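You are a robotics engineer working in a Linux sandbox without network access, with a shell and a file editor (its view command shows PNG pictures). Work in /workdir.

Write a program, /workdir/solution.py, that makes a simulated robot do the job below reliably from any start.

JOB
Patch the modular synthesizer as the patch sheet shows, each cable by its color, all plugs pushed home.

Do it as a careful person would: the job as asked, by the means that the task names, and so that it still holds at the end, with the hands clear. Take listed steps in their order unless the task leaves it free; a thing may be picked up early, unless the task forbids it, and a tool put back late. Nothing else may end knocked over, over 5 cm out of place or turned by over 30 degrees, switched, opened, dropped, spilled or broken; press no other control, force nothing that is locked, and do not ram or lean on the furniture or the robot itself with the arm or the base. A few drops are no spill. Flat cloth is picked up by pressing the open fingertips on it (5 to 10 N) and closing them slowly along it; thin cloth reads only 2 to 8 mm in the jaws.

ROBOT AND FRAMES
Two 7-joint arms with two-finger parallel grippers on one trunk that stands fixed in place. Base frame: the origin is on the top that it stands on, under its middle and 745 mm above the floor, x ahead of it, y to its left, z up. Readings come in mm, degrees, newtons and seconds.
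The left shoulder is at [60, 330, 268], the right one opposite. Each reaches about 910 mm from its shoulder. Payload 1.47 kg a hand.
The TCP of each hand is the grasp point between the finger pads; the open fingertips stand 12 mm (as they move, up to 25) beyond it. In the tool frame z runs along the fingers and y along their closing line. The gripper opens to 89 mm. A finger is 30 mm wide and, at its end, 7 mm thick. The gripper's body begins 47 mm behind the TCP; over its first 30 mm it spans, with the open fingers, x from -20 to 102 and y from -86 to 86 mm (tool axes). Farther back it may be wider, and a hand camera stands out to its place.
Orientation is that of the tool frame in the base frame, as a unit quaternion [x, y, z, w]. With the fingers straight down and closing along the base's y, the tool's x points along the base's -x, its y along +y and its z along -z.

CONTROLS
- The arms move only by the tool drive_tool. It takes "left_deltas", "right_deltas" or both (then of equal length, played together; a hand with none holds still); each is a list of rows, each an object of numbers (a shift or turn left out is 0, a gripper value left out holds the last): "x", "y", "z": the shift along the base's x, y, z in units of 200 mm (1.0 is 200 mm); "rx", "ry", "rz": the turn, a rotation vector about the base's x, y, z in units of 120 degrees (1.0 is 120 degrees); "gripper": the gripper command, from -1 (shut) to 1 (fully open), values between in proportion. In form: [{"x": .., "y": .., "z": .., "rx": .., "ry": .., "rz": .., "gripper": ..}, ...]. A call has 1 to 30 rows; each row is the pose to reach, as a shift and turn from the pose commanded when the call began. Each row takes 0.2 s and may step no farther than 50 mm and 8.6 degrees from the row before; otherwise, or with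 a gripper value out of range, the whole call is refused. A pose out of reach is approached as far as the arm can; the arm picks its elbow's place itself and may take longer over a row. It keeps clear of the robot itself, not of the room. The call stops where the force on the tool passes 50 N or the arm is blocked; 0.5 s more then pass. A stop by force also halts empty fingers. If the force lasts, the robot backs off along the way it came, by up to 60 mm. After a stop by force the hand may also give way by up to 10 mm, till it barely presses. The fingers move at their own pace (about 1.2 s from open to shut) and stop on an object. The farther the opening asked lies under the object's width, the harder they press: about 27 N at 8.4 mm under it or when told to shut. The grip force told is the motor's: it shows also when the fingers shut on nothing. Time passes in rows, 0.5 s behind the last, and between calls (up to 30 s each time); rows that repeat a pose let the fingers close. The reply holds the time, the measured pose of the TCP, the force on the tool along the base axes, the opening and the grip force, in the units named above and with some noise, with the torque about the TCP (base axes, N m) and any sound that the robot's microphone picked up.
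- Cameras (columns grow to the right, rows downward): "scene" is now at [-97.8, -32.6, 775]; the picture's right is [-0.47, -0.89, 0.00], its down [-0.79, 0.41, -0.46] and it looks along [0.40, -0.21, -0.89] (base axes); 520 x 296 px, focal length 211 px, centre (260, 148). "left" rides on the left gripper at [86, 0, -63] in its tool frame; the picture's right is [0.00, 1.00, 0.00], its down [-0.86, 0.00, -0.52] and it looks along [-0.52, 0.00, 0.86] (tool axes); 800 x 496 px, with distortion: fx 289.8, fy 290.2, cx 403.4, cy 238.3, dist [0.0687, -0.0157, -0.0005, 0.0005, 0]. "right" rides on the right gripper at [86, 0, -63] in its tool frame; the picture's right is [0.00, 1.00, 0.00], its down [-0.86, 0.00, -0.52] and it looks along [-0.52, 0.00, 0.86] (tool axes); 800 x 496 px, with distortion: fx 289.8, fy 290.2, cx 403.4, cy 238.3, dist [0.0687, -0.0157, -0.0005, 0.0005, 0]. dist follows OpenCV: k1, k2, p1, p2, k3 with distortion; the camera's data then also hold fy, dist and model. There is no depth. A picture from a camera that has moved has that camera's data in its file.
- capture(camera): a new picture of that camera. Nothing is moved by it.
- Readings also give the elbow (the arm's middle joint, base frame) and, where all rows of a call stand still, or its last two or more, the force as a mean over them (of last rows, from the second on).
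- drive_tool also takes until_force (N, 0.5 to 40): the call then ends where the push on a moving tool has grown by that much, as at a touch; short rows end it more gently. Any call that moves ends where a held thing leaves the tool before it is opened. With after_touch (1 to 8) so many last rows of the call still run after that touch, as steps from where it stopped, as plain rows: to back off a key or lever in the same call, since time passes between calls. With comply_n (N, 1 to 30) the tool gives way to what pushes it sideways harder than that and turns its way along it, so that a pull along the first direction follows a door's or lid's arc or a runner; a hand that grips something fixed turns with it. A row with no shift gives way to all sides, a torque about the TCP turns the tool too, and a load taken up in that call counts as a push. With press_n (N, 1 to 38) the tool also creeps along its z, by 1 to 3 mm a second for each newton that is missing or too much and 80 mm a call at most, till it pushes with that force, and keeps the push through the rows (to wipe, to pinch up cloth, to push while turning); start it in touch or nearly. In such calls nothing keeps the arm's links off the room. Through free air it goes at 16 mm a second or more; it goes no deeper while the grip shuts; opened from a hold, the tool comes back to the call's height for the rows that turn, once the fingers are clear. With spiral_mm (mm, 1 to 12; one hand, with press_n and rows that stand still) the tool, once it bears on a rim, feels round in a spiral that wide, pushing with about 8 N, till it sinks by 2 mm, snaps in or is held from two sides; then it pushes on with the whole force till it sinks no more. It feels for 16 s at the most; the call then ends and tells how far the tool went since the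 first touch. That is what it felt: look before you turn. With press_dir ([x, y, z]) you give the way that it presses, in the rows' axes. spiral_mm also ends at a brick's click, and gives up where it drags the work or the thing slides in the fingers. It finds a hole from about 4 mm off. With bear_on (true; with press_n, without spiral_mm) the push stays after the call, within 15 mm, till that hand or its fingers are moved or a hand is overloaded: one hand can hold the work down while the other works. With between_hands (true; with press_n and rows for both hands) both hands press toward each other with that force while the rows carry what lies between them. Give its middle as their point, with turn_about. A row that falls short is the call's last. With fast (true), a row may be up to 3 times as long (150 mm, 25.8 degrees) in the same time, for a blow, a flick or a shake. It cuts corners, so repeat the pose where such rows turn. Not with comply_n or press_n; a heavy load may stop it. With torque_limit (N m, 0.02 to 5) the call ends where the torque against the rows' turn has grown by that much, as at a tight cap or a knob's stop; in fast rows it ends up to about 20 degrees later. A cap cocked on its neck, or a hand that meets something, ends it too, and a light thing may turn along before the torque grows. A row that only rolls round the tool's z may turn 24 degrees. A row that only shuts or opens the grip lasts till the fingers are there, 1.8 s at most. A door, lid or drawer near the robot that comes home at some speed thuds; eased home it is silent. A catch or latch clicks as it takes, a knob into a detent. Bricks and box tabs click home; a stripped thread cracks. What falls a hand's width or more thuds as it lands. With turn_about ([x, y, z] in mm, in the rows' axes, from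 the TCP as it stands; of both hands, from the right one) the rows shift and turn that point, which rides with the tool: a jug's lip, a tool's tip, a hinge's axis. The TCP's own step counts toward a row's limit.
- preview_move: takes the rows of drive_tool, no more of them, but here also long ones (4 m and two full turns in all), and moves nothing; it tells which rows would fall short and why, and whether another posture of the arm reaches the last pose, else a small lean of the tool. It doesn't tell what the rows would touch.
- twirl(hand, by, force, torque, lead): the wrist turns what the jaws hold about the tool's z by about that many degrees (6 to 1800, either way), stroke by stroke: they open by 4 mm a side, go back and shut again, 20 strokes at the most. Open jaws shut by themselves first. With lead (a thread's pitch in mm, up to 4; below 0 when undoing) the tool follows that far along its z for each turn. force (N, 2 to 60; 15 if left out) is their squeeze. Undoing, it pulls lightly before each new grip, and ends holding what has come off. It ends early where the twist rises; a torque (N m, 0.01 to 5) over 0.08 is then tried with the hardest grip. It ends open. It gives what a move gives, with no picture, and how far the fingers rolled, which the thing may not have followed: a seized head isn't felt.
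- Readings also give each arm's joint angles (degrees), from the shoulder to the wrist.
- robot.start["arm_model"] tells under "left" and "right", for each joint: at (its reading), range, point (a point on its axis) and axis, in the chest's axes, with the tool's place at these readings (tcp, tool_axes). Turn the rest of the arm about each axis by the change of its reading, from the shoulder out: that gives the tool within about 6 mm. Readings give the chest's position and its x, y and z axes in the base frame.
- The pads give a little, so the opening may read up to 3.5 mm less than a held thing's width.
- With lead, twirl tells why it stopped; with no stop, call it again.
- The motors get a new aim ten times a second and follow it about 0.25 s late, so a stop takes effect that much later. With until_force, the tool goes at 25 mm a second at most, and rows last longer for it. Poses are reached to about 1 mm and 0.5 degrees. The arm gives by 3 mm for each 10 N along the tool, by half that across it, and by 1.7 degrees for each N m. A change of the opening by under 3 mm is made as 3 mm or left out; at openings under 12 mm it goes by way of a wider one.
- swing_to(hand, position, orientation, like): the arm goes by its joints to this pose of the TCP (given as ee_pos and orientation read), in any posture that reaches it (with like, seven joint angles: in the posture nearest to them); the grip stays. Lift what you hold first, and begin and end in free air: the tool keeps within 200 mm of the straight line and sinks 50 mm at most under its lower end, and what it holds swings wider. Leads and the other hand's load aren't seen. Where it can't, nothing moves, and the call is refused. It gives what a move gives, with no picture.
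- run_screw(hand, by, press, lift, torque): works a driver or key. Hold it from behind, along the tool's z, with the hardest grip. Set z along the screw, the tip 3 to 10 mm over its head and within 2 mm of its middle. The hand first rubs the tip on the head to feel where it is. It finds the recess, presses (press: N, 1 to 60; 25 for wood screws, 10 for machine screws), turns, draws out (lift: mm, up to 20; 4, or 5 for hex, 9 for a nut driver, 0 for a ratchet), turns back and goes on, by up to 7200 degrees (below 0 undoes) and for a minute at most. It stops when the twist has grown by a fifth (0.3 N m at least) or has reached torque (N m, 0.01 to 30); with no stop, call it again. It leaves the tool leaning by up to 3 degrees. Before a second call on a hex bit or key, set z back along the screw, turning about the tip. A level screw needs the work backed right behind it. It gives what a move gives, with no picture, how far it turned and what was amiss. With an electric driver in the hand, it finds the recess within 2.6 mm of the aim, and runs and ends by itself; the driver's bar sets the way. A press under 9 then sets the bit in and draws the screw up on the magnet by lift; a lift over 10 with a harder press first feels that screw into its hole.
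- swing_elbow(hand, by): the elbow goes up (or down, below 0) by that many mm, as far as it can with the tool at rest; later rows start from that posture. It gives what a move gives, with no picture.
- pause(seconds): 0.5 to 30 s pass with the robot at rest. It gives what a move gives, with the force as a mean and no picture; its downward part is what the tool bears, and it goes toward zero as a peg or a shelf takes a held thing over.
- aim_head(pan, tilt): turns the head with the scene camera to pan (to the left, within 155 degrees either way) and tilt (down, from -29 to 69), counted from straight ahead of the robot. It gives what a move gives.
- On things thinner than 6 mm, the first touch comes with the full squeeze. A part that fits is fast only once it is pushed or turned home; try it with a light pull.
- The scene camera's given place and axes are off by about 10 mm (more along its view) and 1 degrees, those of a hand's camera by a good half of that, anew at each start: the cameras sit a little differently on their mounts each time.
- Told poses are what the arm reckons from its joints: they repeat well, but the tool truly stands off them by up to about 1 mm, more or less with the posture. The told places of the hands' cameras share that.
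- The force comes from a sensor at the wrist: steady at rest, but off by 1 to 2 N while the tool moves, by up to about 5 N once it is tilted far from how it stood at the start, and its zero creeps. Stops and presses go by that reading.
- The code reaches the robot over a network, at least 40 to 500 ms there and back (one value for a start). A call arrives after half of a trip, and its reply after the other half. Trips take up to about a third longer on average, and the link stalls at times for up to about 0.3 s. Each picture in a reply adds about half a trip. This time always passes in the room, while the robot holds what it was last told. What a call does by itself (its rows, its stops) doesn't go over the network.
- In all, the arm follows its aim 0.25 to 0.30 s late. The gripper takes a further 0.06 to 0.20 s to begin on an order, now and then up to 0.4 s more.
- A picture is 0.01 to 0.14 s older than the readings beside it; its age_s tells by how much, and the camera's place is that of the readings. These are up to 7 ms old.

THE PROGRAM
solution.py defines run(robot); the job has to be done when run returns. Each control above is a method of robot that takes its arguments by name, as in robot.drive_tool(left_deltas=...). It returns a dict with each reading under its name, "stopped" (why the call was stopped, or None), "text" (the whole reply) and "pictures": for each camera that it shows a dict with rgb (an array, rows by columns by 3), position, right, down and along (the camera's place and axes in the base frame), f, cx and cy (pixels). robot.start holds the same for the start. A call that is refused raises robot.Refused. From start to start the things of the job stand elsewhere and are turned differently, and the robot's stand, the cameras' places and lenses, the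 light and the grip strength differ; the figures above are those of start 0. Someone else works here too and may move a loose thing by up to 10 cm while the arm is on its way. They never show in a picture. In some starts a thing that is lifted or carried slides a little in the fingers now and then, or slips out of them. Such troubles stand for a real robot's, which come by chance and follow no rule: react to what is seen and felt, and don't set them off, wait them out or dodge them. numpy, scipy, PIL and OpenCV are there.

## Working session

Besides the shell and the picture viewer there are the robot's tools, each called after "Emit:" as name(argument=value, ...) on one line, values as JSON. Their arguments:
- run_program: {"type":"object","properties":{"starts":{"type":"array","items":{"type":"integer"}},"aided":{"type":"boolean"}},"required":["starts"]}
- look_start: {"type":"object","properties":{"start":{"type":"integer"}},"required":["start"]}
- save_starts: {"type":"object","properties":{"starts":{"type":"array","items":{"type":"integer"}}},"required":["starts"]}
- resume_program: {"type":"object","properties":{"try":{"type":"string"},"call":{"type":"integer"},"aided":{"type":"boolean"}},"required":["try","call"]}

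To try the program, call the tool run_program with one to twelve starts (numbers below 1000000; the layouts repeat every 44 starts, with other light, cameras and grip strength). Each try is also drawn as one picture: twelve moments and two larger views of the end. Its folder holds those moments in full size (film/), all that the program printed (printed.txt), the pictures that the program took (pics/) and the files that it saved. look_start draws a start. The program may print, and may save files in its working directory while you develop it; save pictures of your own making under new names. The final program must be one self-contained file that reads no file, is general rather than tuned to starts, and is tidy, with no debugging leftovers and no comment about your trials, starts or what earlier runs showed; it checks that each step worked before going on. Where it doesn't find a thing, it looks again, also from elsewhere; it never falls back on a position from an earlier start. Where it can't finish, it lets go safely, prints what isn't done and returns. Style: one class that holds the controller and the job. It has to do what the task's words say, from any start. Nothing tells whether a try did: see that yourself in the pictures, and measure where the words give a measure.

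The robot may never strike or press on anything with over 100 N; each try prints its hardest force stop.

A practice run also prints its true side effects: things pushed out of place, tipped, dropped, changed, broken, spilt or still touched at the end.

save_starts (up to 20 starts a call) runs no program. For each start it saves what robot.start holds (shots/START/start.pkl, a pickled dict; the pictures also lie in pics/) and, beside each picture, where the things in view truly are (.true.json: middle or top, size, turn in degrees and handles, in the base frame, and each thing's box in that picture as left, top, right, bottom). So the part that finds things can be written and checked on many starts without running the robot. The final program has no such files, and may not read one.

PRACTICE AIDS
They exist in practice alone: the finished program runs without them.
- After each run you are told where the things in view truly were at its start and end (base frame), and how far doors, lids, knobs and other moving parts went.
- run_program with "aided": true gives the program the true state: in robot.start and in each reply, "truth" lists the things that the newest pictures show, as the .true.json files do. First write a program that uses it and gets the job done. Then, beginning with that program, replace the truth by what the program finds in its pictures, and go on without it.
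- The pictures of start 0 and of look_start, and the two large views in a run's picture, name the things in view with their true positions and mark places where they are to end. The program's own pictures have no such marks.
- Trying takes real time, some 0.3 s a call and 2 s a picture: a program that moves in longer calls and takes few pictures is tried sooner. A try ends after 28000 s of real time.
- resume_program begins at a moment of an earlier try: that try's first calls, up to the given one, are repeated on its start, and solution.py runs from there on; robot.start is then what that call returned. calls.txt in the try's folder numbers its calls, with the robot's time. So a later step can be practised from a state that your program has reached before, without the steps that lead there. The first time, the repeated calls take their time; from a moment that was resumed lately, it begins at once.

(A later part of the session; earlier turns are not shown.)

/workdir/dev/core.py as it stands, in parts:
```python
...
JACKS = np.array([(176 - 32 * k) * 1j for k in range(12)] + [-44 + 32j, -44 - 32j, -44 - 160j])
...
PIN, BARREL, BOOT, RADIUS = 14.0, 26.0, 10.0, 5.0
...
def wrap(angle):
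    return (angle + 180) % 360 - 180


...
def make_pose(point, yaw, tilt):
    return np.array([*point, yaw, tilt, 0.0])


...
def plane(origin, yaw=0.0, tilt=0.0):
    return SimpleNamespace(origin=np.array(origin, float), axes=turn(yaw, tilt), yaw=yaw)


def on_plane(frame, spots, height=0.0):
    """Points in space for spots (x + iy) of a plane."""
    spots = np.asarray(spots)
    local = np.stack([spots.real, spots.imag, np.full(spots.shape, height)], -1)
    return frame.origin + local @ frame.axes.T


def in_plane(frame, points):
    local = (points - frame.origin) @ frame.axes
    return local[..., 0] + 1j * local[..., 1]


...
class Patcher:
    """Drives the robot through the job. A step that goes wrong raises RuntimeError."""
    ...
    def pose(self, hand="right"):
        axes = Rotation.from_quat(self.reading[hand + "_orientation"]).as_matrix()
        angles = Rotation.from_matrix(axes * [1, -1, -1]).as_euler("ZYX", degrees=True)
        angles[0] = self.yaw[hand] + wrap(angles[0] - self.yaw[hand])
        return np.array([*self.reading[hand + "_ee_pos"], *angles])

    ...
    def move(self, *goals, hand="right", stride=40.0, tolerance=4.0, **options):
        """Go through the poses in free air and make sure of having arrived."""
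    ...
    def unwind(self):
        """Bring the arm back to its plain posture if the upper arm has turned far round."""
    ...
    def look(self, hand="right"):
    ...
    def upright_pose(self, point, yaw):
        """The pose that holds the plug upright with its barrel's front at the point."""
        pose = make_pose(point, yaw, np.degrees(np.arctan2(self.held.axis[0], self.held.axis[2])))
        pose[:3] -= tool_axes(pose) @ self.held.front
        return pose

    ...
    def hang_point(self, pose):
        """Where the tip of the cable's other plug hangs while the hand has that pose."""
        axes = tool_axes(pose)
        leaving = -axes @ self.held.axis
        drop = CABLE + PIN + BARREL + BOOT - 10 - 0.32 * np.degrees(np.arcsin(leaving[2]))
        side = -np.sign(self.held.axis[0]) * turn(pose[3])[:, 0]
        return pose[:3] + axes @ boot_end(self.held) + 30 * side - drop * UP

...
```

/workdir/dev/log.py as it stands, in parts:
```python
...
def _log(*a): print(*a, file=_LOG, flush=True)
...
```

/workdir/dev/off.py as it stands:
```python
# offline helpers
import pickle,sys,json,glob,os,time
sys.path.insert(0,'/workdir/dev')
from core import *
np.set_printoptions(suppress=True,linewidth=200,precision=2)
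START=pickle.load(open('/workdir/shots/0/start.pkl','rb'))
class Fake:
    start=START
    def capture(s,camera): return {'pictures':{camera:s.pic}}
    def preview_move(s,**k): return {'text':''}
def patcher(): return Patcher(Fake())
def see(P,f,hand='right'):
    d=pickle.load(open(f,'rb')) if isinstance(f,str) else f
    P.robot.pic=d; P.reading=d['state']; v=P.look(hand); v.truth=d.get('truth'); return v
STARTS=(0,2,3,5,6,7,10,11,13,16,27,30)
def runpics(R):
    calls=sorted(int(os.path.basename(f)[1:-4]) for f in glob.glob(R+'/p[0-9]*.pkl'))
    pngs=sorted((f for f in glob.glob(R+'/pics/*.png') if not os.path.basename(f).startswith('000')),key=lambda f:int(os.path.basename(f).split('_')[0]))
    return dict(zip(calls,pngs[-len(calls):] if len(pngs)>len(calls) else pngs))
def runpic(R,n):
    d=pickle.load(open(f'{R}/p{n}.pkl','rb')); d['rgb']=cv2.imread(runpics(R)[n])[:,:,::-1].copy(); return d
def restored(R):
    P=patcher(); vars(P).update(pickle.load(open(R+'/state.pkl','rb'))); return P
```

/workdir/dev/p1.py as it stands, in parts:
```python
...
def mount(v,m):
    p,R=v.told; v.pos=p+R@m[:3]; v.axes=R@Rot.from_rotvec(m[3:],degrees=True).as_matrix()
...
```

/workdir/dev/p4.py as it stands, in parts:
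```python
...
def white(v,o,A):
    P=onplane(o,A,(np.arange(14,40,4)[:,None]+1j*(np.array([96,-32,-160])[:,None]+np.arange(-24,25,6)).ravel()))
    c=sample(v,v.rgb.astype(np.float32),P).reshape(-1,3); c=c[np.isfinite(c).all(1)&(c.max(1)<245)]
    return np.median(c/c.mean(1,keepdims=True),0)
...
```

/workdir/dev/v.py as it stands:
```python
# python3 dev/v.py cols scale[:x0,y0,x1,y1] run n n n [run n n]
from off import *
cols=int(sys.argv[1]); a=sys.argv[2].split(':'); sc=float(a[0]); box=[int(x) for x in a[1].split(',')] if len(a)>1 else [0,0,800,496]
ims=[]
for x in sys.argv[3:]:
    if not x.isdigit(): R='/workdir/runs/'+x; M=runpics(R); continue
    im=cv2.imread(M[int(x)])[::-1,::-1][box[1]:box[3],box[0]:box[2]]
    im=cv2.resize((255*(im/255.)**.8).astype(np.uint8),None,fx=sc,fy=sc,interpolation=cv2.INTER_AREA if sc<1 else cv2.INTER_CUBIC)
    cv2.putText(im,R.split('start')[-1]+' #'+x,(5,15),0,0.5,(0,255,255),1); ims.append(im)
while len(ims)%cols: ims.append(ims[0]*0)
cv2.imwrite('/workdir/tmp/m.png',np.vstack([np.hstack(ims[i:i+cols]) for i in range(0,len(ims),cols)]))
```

```bash
cd /workdir; cat > dev/l.sh <<'E'
#!/bin/bash
# l.sh run from to  : calls with numbers in range, with trace lines
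awk -v a=$2 -v b=$3 '/^   #/{n=substr($1,2)+0} n>=a&&n<=b' /workdir/runs/$1/log.txt | sed -e 's/  */ /g' -e 's/\[ /[/g' -e 's/ change=\[[^]]*\]//g' | { if [ -z "$Q" ]; then sed -e 's/ q \[[^]]*\]//'; else cat; fi; } | cut -c1-${W:-200}
E
chmod +x dev/l.sh; Q=1 W=260 dev/l.sh 013_start0 17 80
```

```text
 #17 PIC 7 right
< calibrate None
 panel {origin=[251.2 -300.9 54.9] yaw=1.72} mount [-2.37, -1.99, -1.17, -0.1, 0.47, 0.07] white [1.090000033378601, 0.9900000095367432, 0.9200000166893005]
> advance (blue)
 #18 t38 r20 [283. -29.5 270.4] [-0.1 0.2 -0.3] F [0. -0.3 0.2] o 88.7 q [-8, -33, 50, 128, 26, 76, 30] 
 #19 PIC 8 right
 #20 t41 r9 [291.5 -300.4 269.1] [-0.1 0. 0.2] F [0. -0.2 0.3] o 88.7 q [-10, -52, 12, 150, 10, 82, -4] 
 #21 PIC 9 right
 #22 t44 r9 [298.8 -549.4 270.4] [-0. -0.1 0.1] F [-0.1 -0.1 0.2] o 88.7 q [-22, -32, -17, 138, -9, 73, -34] 
 #23 PIC 10 right
< overview 
 seen {'red': 323, 'yellow': -256, 'green': 389, 'blue': -322, 'pink': 257}
< plan_station {tip=-12.0-108.0j way=0.3+1.0j floor=54.80 jack=2 cost=2.82}
 #24 t47 r5 [299.1 -555.8 185.3] [0. -0.1 -0.3] F [-0.2 0.2 0. ] o 88.7 q [-22, -27, -20, 148, -11, 57, -34] 
 #25 PIC 11 right
 #26 t49 r4 [265.5 -622.5 200.1] [0.1 0.2 0.1] F [0. 0. -0.1] o 88.7 q [-25, -22, -28, 141, -12, 60, -45] 
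 #27 PIC 12 right
 #28 t51 r4 [302.9 -686. 184.7] [0.1 -0.1 -0. ] F [0. 0.1 0.1] o 88.7 q [-22, -5, -33, 129, -3, 55, -53] 
 #29 PIC 13 right
< pick_out ({colour=blue front=[194.4 -649.4 13.8] axis=[-0.999, -0.034, -0.038] views=3 quality=0.9890581}, {colour=blue front=[193.5 -615.4 13.9] axis=[-0.999, -0.029, -0.041] views=3 quality=0.9840792})
 truth [([203.0, -617.0, 14.0], -88.0, 90), ([204.0, -651.0, 14.0], -88.0, 90)]
> take ({colour=blue front=[194.4 -649.4 13.8] axis=[-0.999, -0.034, -0.038] views=3 quality=0.9890581}, (False, 30, 30.00))
 #31 t56 r1 [302.9 -686.1 185. ] [0.1 -0.2 -0. ] F [-0.1 0. 0.1] o 32.5 q [-22, -5, -33, 129, -3, 55, -53] 
 #32 t61 r22 [268.3 -662.6 230.2] [-141. 0.1 0.1] F [0.2 -0.2 0. ] o 32.5 q [-41, -15, -16, 132, -5, 63, 87] 
 #33 t64 r16 [223.4 -649. 70.4] [-177.8 -57.9 -0.2] F [0.3 -0.4 -0.5] o 32.5 q [-40, 28, 0, 118, -35, 85, 158] 
 #34 PIC 14 right
 #35 t66 r1 [223.4 -648.8 70.4] [-177.7 -57.6 -0.3] F [0.5 -0.1 0.1] o 19.2 q [-40, 28, 0, 118, -35, 84, 158] 
 #36 t67 r2 [223.4 -648.9 46.5] [-179.1 -58. 0.7] F [0.4 -0.2 0. ] o 19.2 q [-40, 31, -1, 118, -35, 82, 160] 
 #37 t70 r10 [223.9 -649.2 35.3] [-177.7 -57.6 -0.3] F [0.4 -0.2 0.3] o 19.2 q [-40, 33, -1, 118, -35, 81, 160] {'until_force': 3.0} STOP 10 the force on the tool changed by as much as was asked; the commanded pose now lies on the row's line, 
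 #38 t70 r1 [222.8 -648.6 35.2] [-177.7 -57.6 -0.3] F [0.4 -0.4 0.8] o 19.2 q [-40, 33, -1, 118, -35, 81, 160] 
 #39 t72 r1 [223. -648.6 36.1] [-177.7 -57.8 -0.3] F [0.2 -0.5 0.1] o 9.5 q [-40, 32, -1, 118, -35, 81, 159] 
 #40 t73 r3 [223.1 -648.6 66.2] [-177.7 -57.6 -0.3] F [0.5 -0.5 0. ] o 9.5 q [-39, 28, -2, 118, -34, 84, 158] 
 held {colour=blue front=[-3.6 -0. 36.9] axis=[0.5, 0.0, 0.866]}
> lay_out ([193.5 -615.4 13.9], {tip=-12.0-108.0j way=0.3+1.0j floor=54.80 jack=2 cost=2.82})
 #41 t91 r12 [229.6 -615.5 504.5] [-177.8 0. -0.1] F [0.3 -0.2 -0.5] o 9.5 q [-43, -18, -11, 88, -4, 110, 123] {'until_force': 7} 
 #42 t96 r22 [288.7 -424.8 504.6] [-13.2 -0.2 -0.1] F [0.1 -0.2 0. ] o 9.5 q [0, -34, -11, 99, -7, 114, 1] 
 #43 t98 r2 [294.4 -408.5 506.2] [1.6 0.2 0.1] F [0.6 -0.2 0.2] o 9.5 q [5, -33, -12, 98, -7, 115, -10] 
 #44 t99 r6 [293.6 -407.3 445.3] [2.1 -0.2 -0.2] F [0.2 -0.1 0. ] o 9.5 q [6, -40, -12, 114, -8, 106, -8] 
 #45 t104 r22 [318.4 -259.7 271.5] [1.4 14.9 0.2] F [0.2 -0.2 0. ] o 9.5 q [10, -29, 2, 135, 4, 88, 10] 
 #46 t108 r15 [266.3 -228.6 170.3] [2. 25.1 -0.2] F [0.4 0. 0.1] o 9.5 q [13, -23, 5, 148, 9, 80, 12] 
> plug_in (2)
 #47 t109 r3 [269.4 -188.2 153.5] [1.4 17.9 0.1] F [0.3 0. 0.1] o 9.5 q [17, -25, 10, 152, 12, 70, 18] 
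 #48 PIC 15 right
 #49 t111 r3 [268.8 -188.9 122.9] [1.7 30.3 -0. ] F [0.7 0.1 0.4] o 9.5 q [15, -10, 9, 146, 13, 73, 15] 
 #50 PIC 16 right
< see_held {colour=blue front=[247.1 -187.8 93.4] axis=[-0.004, 0.002, -1.0] views=1 quality=0.97615755}
 truth [([235.0, -389.0, 59.0], 29.0, 90), ([247.0, -189.0, 103.0], 81.0, 3)]
< aim [247.6 -189.1 54.9]
< cover (0, 0)
 #51 t113 r3 [269.6 -187.7 102.8] [1.7 30.1 -0. ] F [0.4 -0.1 -0.2] o 9.5 q [16, -7, 9, 147, 13, 69, 15] 
 #52 t118 r3 [268.7 -190.5 89.6] [2. 31.2 0.2] F [1.2 0.4 0.4] o 9.5 q [15, -4, 9, 147, 13, 67, 14] {'press_n': 9, 'press_dir': [0, 0, -1], 'spiral_mm': 4} STOP 3 it sank and bears again, or is held from two sides; the commanded pose is now the measured one 
 #53 t119 r1 [268.7 -190.5 89.5] [2. 31.2 0.2] F [0.4 -0.1 0. ] o 19.6 q [15, -4, 9, 147, 13, 67, 14] 
 #54 t120 r1 [268.7 -190.5 89.5] [2. 31.2 0.2] F [0.3 -0.3 0. ] o 19.6 q [15, -4, 9, 147, 13, 67, 14] 
 #55 t122 r4 [281.6 -189.7 141.7] [2. 31.1 0.2] F [0.3 -0.2 0.1] o 19.6 q [15, -9, 8, 141, 12, 77, 15] 
> advance (blue)
 #56 t124 r8 [291.8 -319. 184.5] [-0.1 0.1 -0. ] F [0.1 0.2 0.1] o 19.6 q [5, -49, -2, 163, -2, 66, 4] 
 #57 t126 r1 [292. -318.8 184.5] [-0.1 0.1 -0.1] F [0.1 0. 0.1] o 88.7 q [5, -49, -2, 163, -2, 66, 4] 
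 #58 PIC 17 right
 #59 t128 r5 [338.8 -384.5 199.6] [-0.1 -0.1 0. ] F [0.3 0. -0.1] o 88.7 q [0, -37, -10, 154, -7, 63, -5] 
 #60 PIC 18 right
 #61 t129 r4 [294.5 -447.3 184.5] [0.6 -0.2 0.2] F [0.5 0. 0.2] o 88.7 q [-7, -43, -18, 159, -14, 64, -15] 
 #62 PIC 19 right
< pick_out ({colour=blue front=[242.8 -394.9 61.3] axis=[0.538, -0.839, 0.085] views=3 quality=0.96283007})
 truth [([236.0, -388.0, 59.0], 29.0, 90), ([247.0, -191.0, 71.0], 83.0, 1)]
 #63 t134 r6 [299.5 -550. 270.5] [-0.5 0.3 0.1] F [0.1 0. 0. ] o 88.7 q [-9, -34, -27, 137, -15, 75, -27] 
 #64 PIC 20 right
 #65 t137 r9 [290.9 -299.2 270. ] [0. 0. -0.2] F [0.2 0.1 0. ] o 88.7 q [1, -51, 5, 150, 4, 81, 4] 
 #66 PIC 21 right
 #67 t140 r9 [283.5 -29.6 270.3] [0.3 0. -0.1] F [0. -0.2 0. ] o 88.7 q [8, -26, 39, 129, 17, 73, 38] 
 #68 PIC 22 right
< overview 
 seen {'red': 323, 'yellow': -256, 'green': 389, 'blue': -73, 'pink': 257}
< plan_station {tip=-3.0-45.0j way=0.3+1.0j floor=54.80 jack=2 cost=7.70}
> draw_out (2)
 #69 t143 r1 [283.6 -30.1 270.2] [0.3 0. 0. ] F [0.1 -0.3 0.2] o 24.5 q [8, -26, 39, 129, 17, 73, 38] 
 #70 t145 r8 [281.3 -188. 138. ] [1.6 28.2 -0.1] F [0.6 -0.2 0.3] o 24.5 q [2, -12, 22, 144, 14, 75, 13] 
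 #71 t148 r5 [281.5 -188.2 93.1] [1.5 28.1 0. ] F [0.4 0.2 0. ] o 24.5 q [2, -6, 22, 146, 14, 66, 14] {'until_force': 6} 
 #72 t149 r4 [260.1 -187.9 93. ] [1.4 27.5 -0.4] F [0. 0.1 0.1] o 24.5 q [3, -10, 23, 151, 16, 65, 14] {'until_force': 6} 
 #73 t150 r1 [259.7 -189.1 92.7] [1.5 27.5 -0.4] F [0.3 -3.1 0.4] o 9.5 q [3, -10, 23, 151, 16, 65, 13] 
Traceback (most recent call last):
 File "solution.py", line 1133, in run
 try: p.run()
 ~~~~~^^
 File "solution.py", line 1071, in run
 self.advance(colour)
 ~~~~~~~~~~~~^^^^^^^^
 File "solution.py", line 1115, in g
 r = f(s, *a, **k)
 File "solution.py", line 1049, in advance
 self.second_end(colour, second, first)
 ~~~~~~~~~~~~~~~^^^^^^^^^^^^^^^^^^^^^^^
 File "solution.py", line 1038, in second_end
 self.draw_out(first_jack)
 ~~~~~~~~~~~~~^^^^^^^^^^^^
 File "solution.py", line 1115, in g
 r = f(s, *a, **k)
 File "solution.py", line 999, in draw_out
 self.held = SimpleNamespace(colour=self.plugged[jack], front=front, axis=unit(axis))
 ~~~~~~~~~~~~^^^^^^
KeyError: 2
```

```bash
cd /workdir && python3 dev/v.py 2 1 013_start0 48 50 58 66
```

```text
(no output)
```

View /workdir/tmp/m.png

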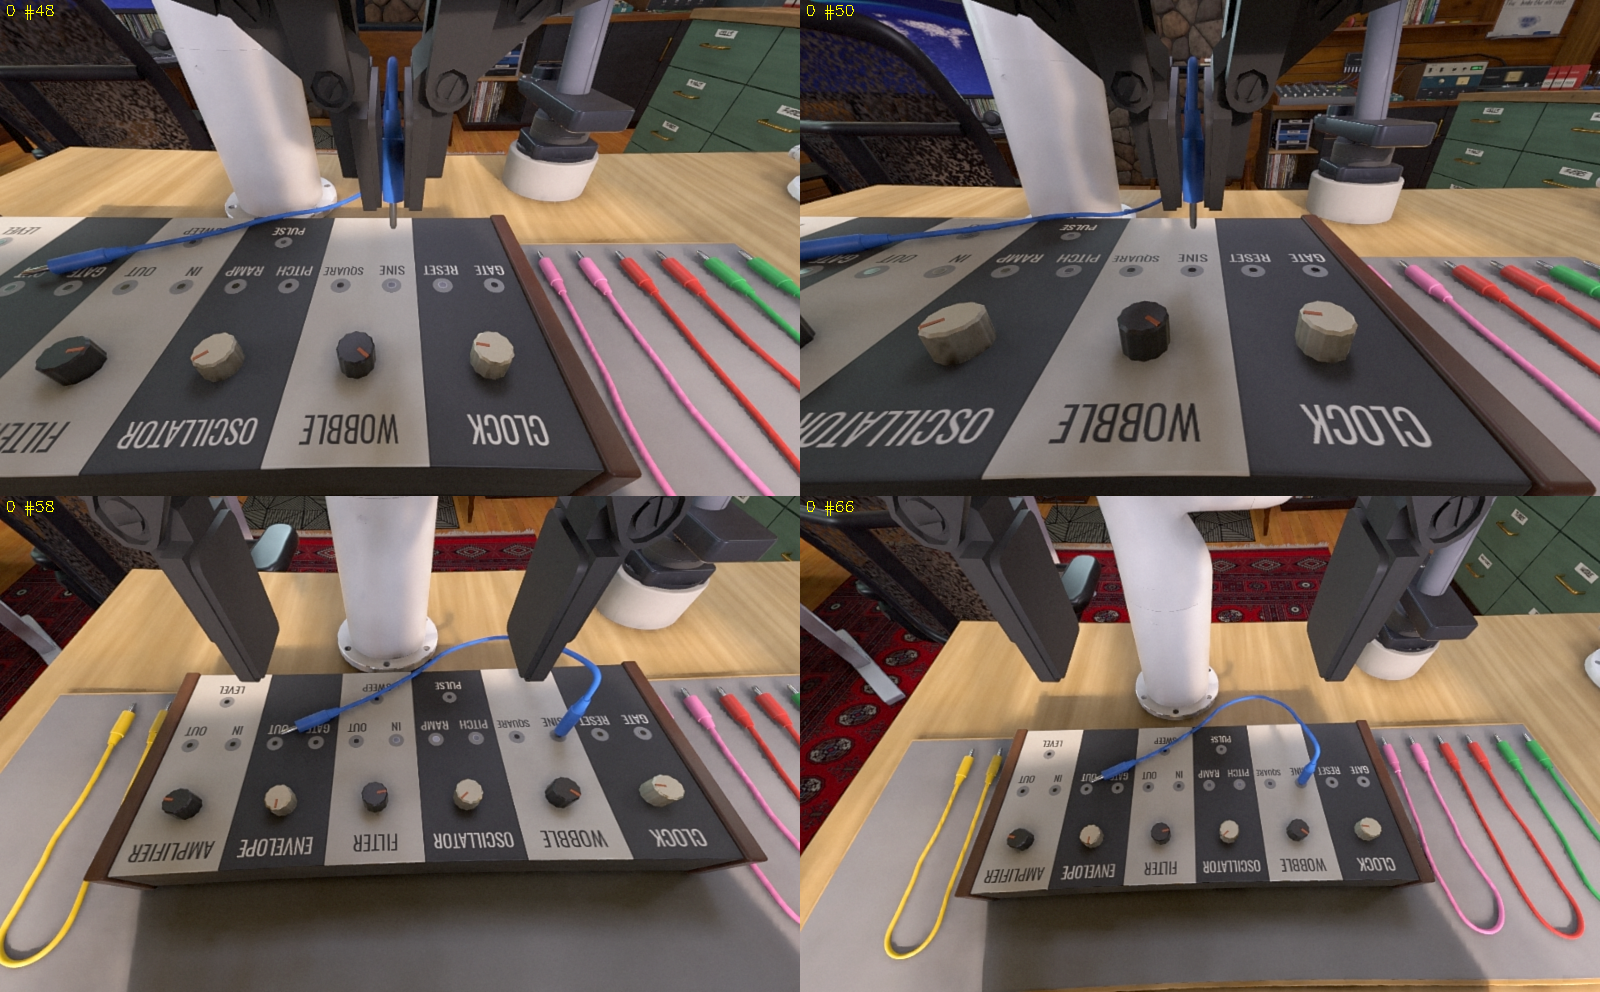

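```bash
cd /workdir && cat > dev/ebase.py <<'E'

def setup0(P):
    P.mount['right']=np.array([-2.36,-2.18,-1.04,-0.118,0.475,0.075]); P.white['right']=np.array([1.086,0.991,0.919])
    P.sheet=plane([549.8,-241,161.4],6); P.panel=plane([251.2,-300.9,54.7],1.71)
    P.patch={'red': [5, 6], 'yellow': [7, 10], 'green': [9, 14], 'blue': [2, 13], 'pink': [0, 8]}
    P.last_seen={'red':332.,'yellow':-262.,'green':401.,'blue':-331.,'pink':263.}
def tr(P,c):
    _log('  truth',c,[(np.round([in_plane(P.panel,np.array(t['centre'])).real,in_plane(P.panel,np.array(t['centre'])).imag,t['centre'][2]]).tolist(), 'boot', round(wrap(t['yaw']+90-1.7)), t['tilt']) for t in P.robot.truth or [] if t['name'] == f'{c} synth plug' and t['centre'][2]<75])
def W(P,x,y,z): return np.array([*on_plane(P.panel,x+1j*y)[:2],z])
E
cat > dev/e9.py <<'E'
def exp(P):
    setup0(P); P.yaw['left']=-100.; P.yaw['right']=0.
    P.move(make_pose([330,250,330],90,45),hand='left',tolerance=30)
    c='blue'; P.held=SimpleNamespace(colour=c,front=np.array([-3.6,0,36.9]),axis=np.array([.5,0,.866]))
    yaw=P.panel.yaw; off=P.hang_point(make_pose([0,0,0],yaw,0)); _log('off',off)
    def H(spot,z,tilt=0,y=yaw):
        o=P.hang_point(make_pose([0,0,0],y,0)); return make_pose([*(on_plane(P.panel,spot)-o)[:2],z],y,tilt)
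    for tip,deg,floor,jack,out,low in ((-55-128j,0,54.8,6,150,150),(-55-128j,25,54.8,6,170,130),(-55+0j,15,54.8,2,150,150),(-55-64j,25,54.8,2,170,150),(-55-128j,35,54.8,2,170,150),
                          (-55+128j,-20,54.8,5,170,130),(-55+180j,-20,54.8,6,170,130),(-55-330j,0,9,10,170,130),(-55-330j,15,9,9,150,170),(90-330j,180,9,10,150,150),(60-330j,180,9,9,130,150)):
        way=np.exp(1j*np.radians(deg)); J=JACKS[jack]; sg=np.sign((tip-J).imag)
        _log('==',tip,deg,floor,jack,out,low)
        P.move(make_pose([*P.pose()[:2],420],yaw,0),H(tip,505),tolerance=30); P.unwind()
        z0=floor-off[2]
        P.move(H(tip,z0+25),stride=12); 
        P.move(H(tip,z0),H(tip+way*out,z0-out-15),H(tip+way*out,floor+low),stride=14,tolerance=15)
        P.move(make_pose(W(P,J.real+60 if deg<90 else J.real-30,J.imag+sg*30,170),yaw,20),P.upright_pose(on_plane(P.panel,J,PIN+24),yaw),stride=16,tolerance=15)
        P.move(P.upright_pose(on_plane(P.panel,J,PIN+3),yaw),stride=10)
        P.robot.pause(seconds=2)
        P.look('left'); tr(P,c)
        if floor<20: P.robot.capture(camera='right'); tr(P,c)
Patcher.run=exp
E
cat dev/core.py dev/log.py dev/ebase.py dev/e9.py > solution.py
```

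```text
(no output)
```

Emit:
resume_program(try="runs/013_start0", call=43, aided=true)

```text
start 0: the program ran to its end; ended at 307 s after 89 calls; force stops 0; side effects: ms blue cable b is still touched; picture: runs/014_start0/film.png
truly, at the start (base frame, mm): red synth cable middle [294.0, 29.0, 11.0]; yellow synth cable middle [311.0, -563.0, 11.0]; yellow synth plug middle [201.0, -549.0, 14.0], turned -88.0 degrees; yellow synth plug middle [202.0, -583.0, 14.0], turned -88.0 degrees; green synth cable middle [292.0, 97.0, 11.0]; green synth plug middle [182.0, 111.0, 14.0], turned -88.0 degrees; blue synth cable middle [312.0, -631.0, 11.0]; blue synth plug middle [203.0, -617.0, 14.0], turned -88.0 degrees; blue synth plug middle [204.0, -651.0, 14.0], turned -88.0 degrees; pink synth cable middle [296.0, -39.0, 11.0]; patch sheet middle [563.0, -238.0, 133.0], turned -84.0 degrees; synth kit board middle [282.0, -269.0, 5.0], turned -88.0 degrees
truly, at the end (base frame, mm): red synth cable middle [294.0, 29.0, 11.0]; red synth plug middle [184.0, 43.0, 14.0], turned -88.0 degrees; red synth plug middle [185.0, 9.0, 14.0], turned -88.0 degrees; yellow synth cable middle [311.0, -561.0, 11.0]; yellow synth plug middle [202.0, -583.0, 14.0], turned -85.0 degrees; green synth cable middle [292.0, 97.0, 11.0]; green synth plug middle [182.0, 111.0, 14.0], turned -88.0 degrees; green synth plug middle [183.0, 77.0, 14.0], turned -88.0 degrees; blue synth cable middle [220.0, -501.0, 51.0]; blue synth plug middle [254.0, -413.0, 82.0], turned 82.0 degrees; pink synth cable middle [296.0, -39.0, 11.0]; pink synth plug middle [186.0, -25.0, 14.0], turned -88.0 degrees; pink synth plug middle [187.0, -59.0, 14.0], turned -88.0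 degrees; modular synthesizer middle [258.0, -302.0, 38.0], turned -88.0 degrees; synth kit board middle [282.0, -269.0, 5.0], turned -88.0 degrees; yellow band t-shirt middle [312.0, 308.0, 35.0], its own corners (two of the hem, then the upper outer ends) [[354.0, 334.0, 1.0], [314.0, 297.0, 1.0], [199.0, 335.0, 1.0], [282.0, 344.0, 1.0]], the middle of its top edge [280.0, 329.0, 59.0], 16% lying open
truly, parts that move: piano seventh octave a key slides from 0 (shut) to 10 (open) mm: -0 at the start, -0 to -0 on the way, -0 at the end; piano seventh octave g key slides from 0 (shut) to 10 (open) mm: -0 at the start, -0 to -0 on the way, -0 at the end; piano seventh octave f key slides from 0 (shut) to 10 (open) mm: -0 at the start, -0 to -0 on the way, -0 at the end; piano seventh octave g sharp key slides from 0 (shut) to 10 (open) mm: -0 at the start, -0 to -0 on the way, -0 at the end; piano seventh octave f sharp key slides from 0 (shut) to 10 (open) mm: -0 at the start, -0 to -0 on the way, -0 at the end; piano seventh octave e key slides from 0 (shut) to 10 (open) mm: -0 at the start, -0 to -0 on the way, -0 at the end; piano eighth octave c key slides from 0 (shut) to 10 (open) mm: -0 at the start, -0 to -0 on the way, -0 at the end
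```

```bash
cd /workdir; grep -v '^   #' runs/014_start0/log.txt | cut -c1-200; python3 dev/v.py 4 1.6:290,170,540,370 014_start0 $(grep 'PIC.*left' runs/014_start0/log.txt | awk '{print substr($1,2)}')
```

```text
off [ -51.6   -1.5 -366.5]
== (-55-128j) 0 54.8 6 150 150
  truth blue [([-52.0, -116.0, 59.0], 'boot', -160, 90)]
== (-55-128j) 25 54.8 6 170 130
  truth blue [([-2.0, -67.0, 59.0], 'boot', -127, 90)]
== (-55+0j) 15 54.8 2 150 150
  truth blue [([-36.0, 5.0, 59.0], 'boot', -142, 90)]
== (-55-64j) 25 54.8 2 170 150
  truth blue [([-42.0, -63.0, 59.0], 'boot', -143, 90)]
== (-55-128j) 35 54.8 2 170 150
  truth blue [([-41.0, -151.0, 59.0], 'boot', -109, 90)]
== (-55+128j) -20 54.8 5 170 130
  truth blue [([-33.0, 133.0, 59.0], 'boot', -11, 90)]
== (-55+180j) -20 54.8 6 170 130
  truth blue [([-15.0, 140.0, 59.0], 'boot', -23, 90)]
== (-55-330j) 0 9 10 170 130
  truth blue [([-17.0, -318.0, 14.0], 'boot', -139, 90)]
  truth blue [([-17.0, -318.0, 14.0], 'boot', -139, 90)]
== (-55-330j) 15 9 9 150 170
  truth blue [([-9.0, -310.0, 14.0], 'boot', -138, 90)]
  truth blue [([-9.0, -310.0, 14.0], 'boot', -138, 90)]
== (90-330j) 180 9 10 150 150
  truth blue [([100.0, -310.0, 14.0], 'boot', 163, 90)]
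  truth blue [([100.0, -310.0, 14.0], 'boot', 163, 90)]
== (60-330j) 180 9 9 130 150
  truth blue []
  truth blue []
```

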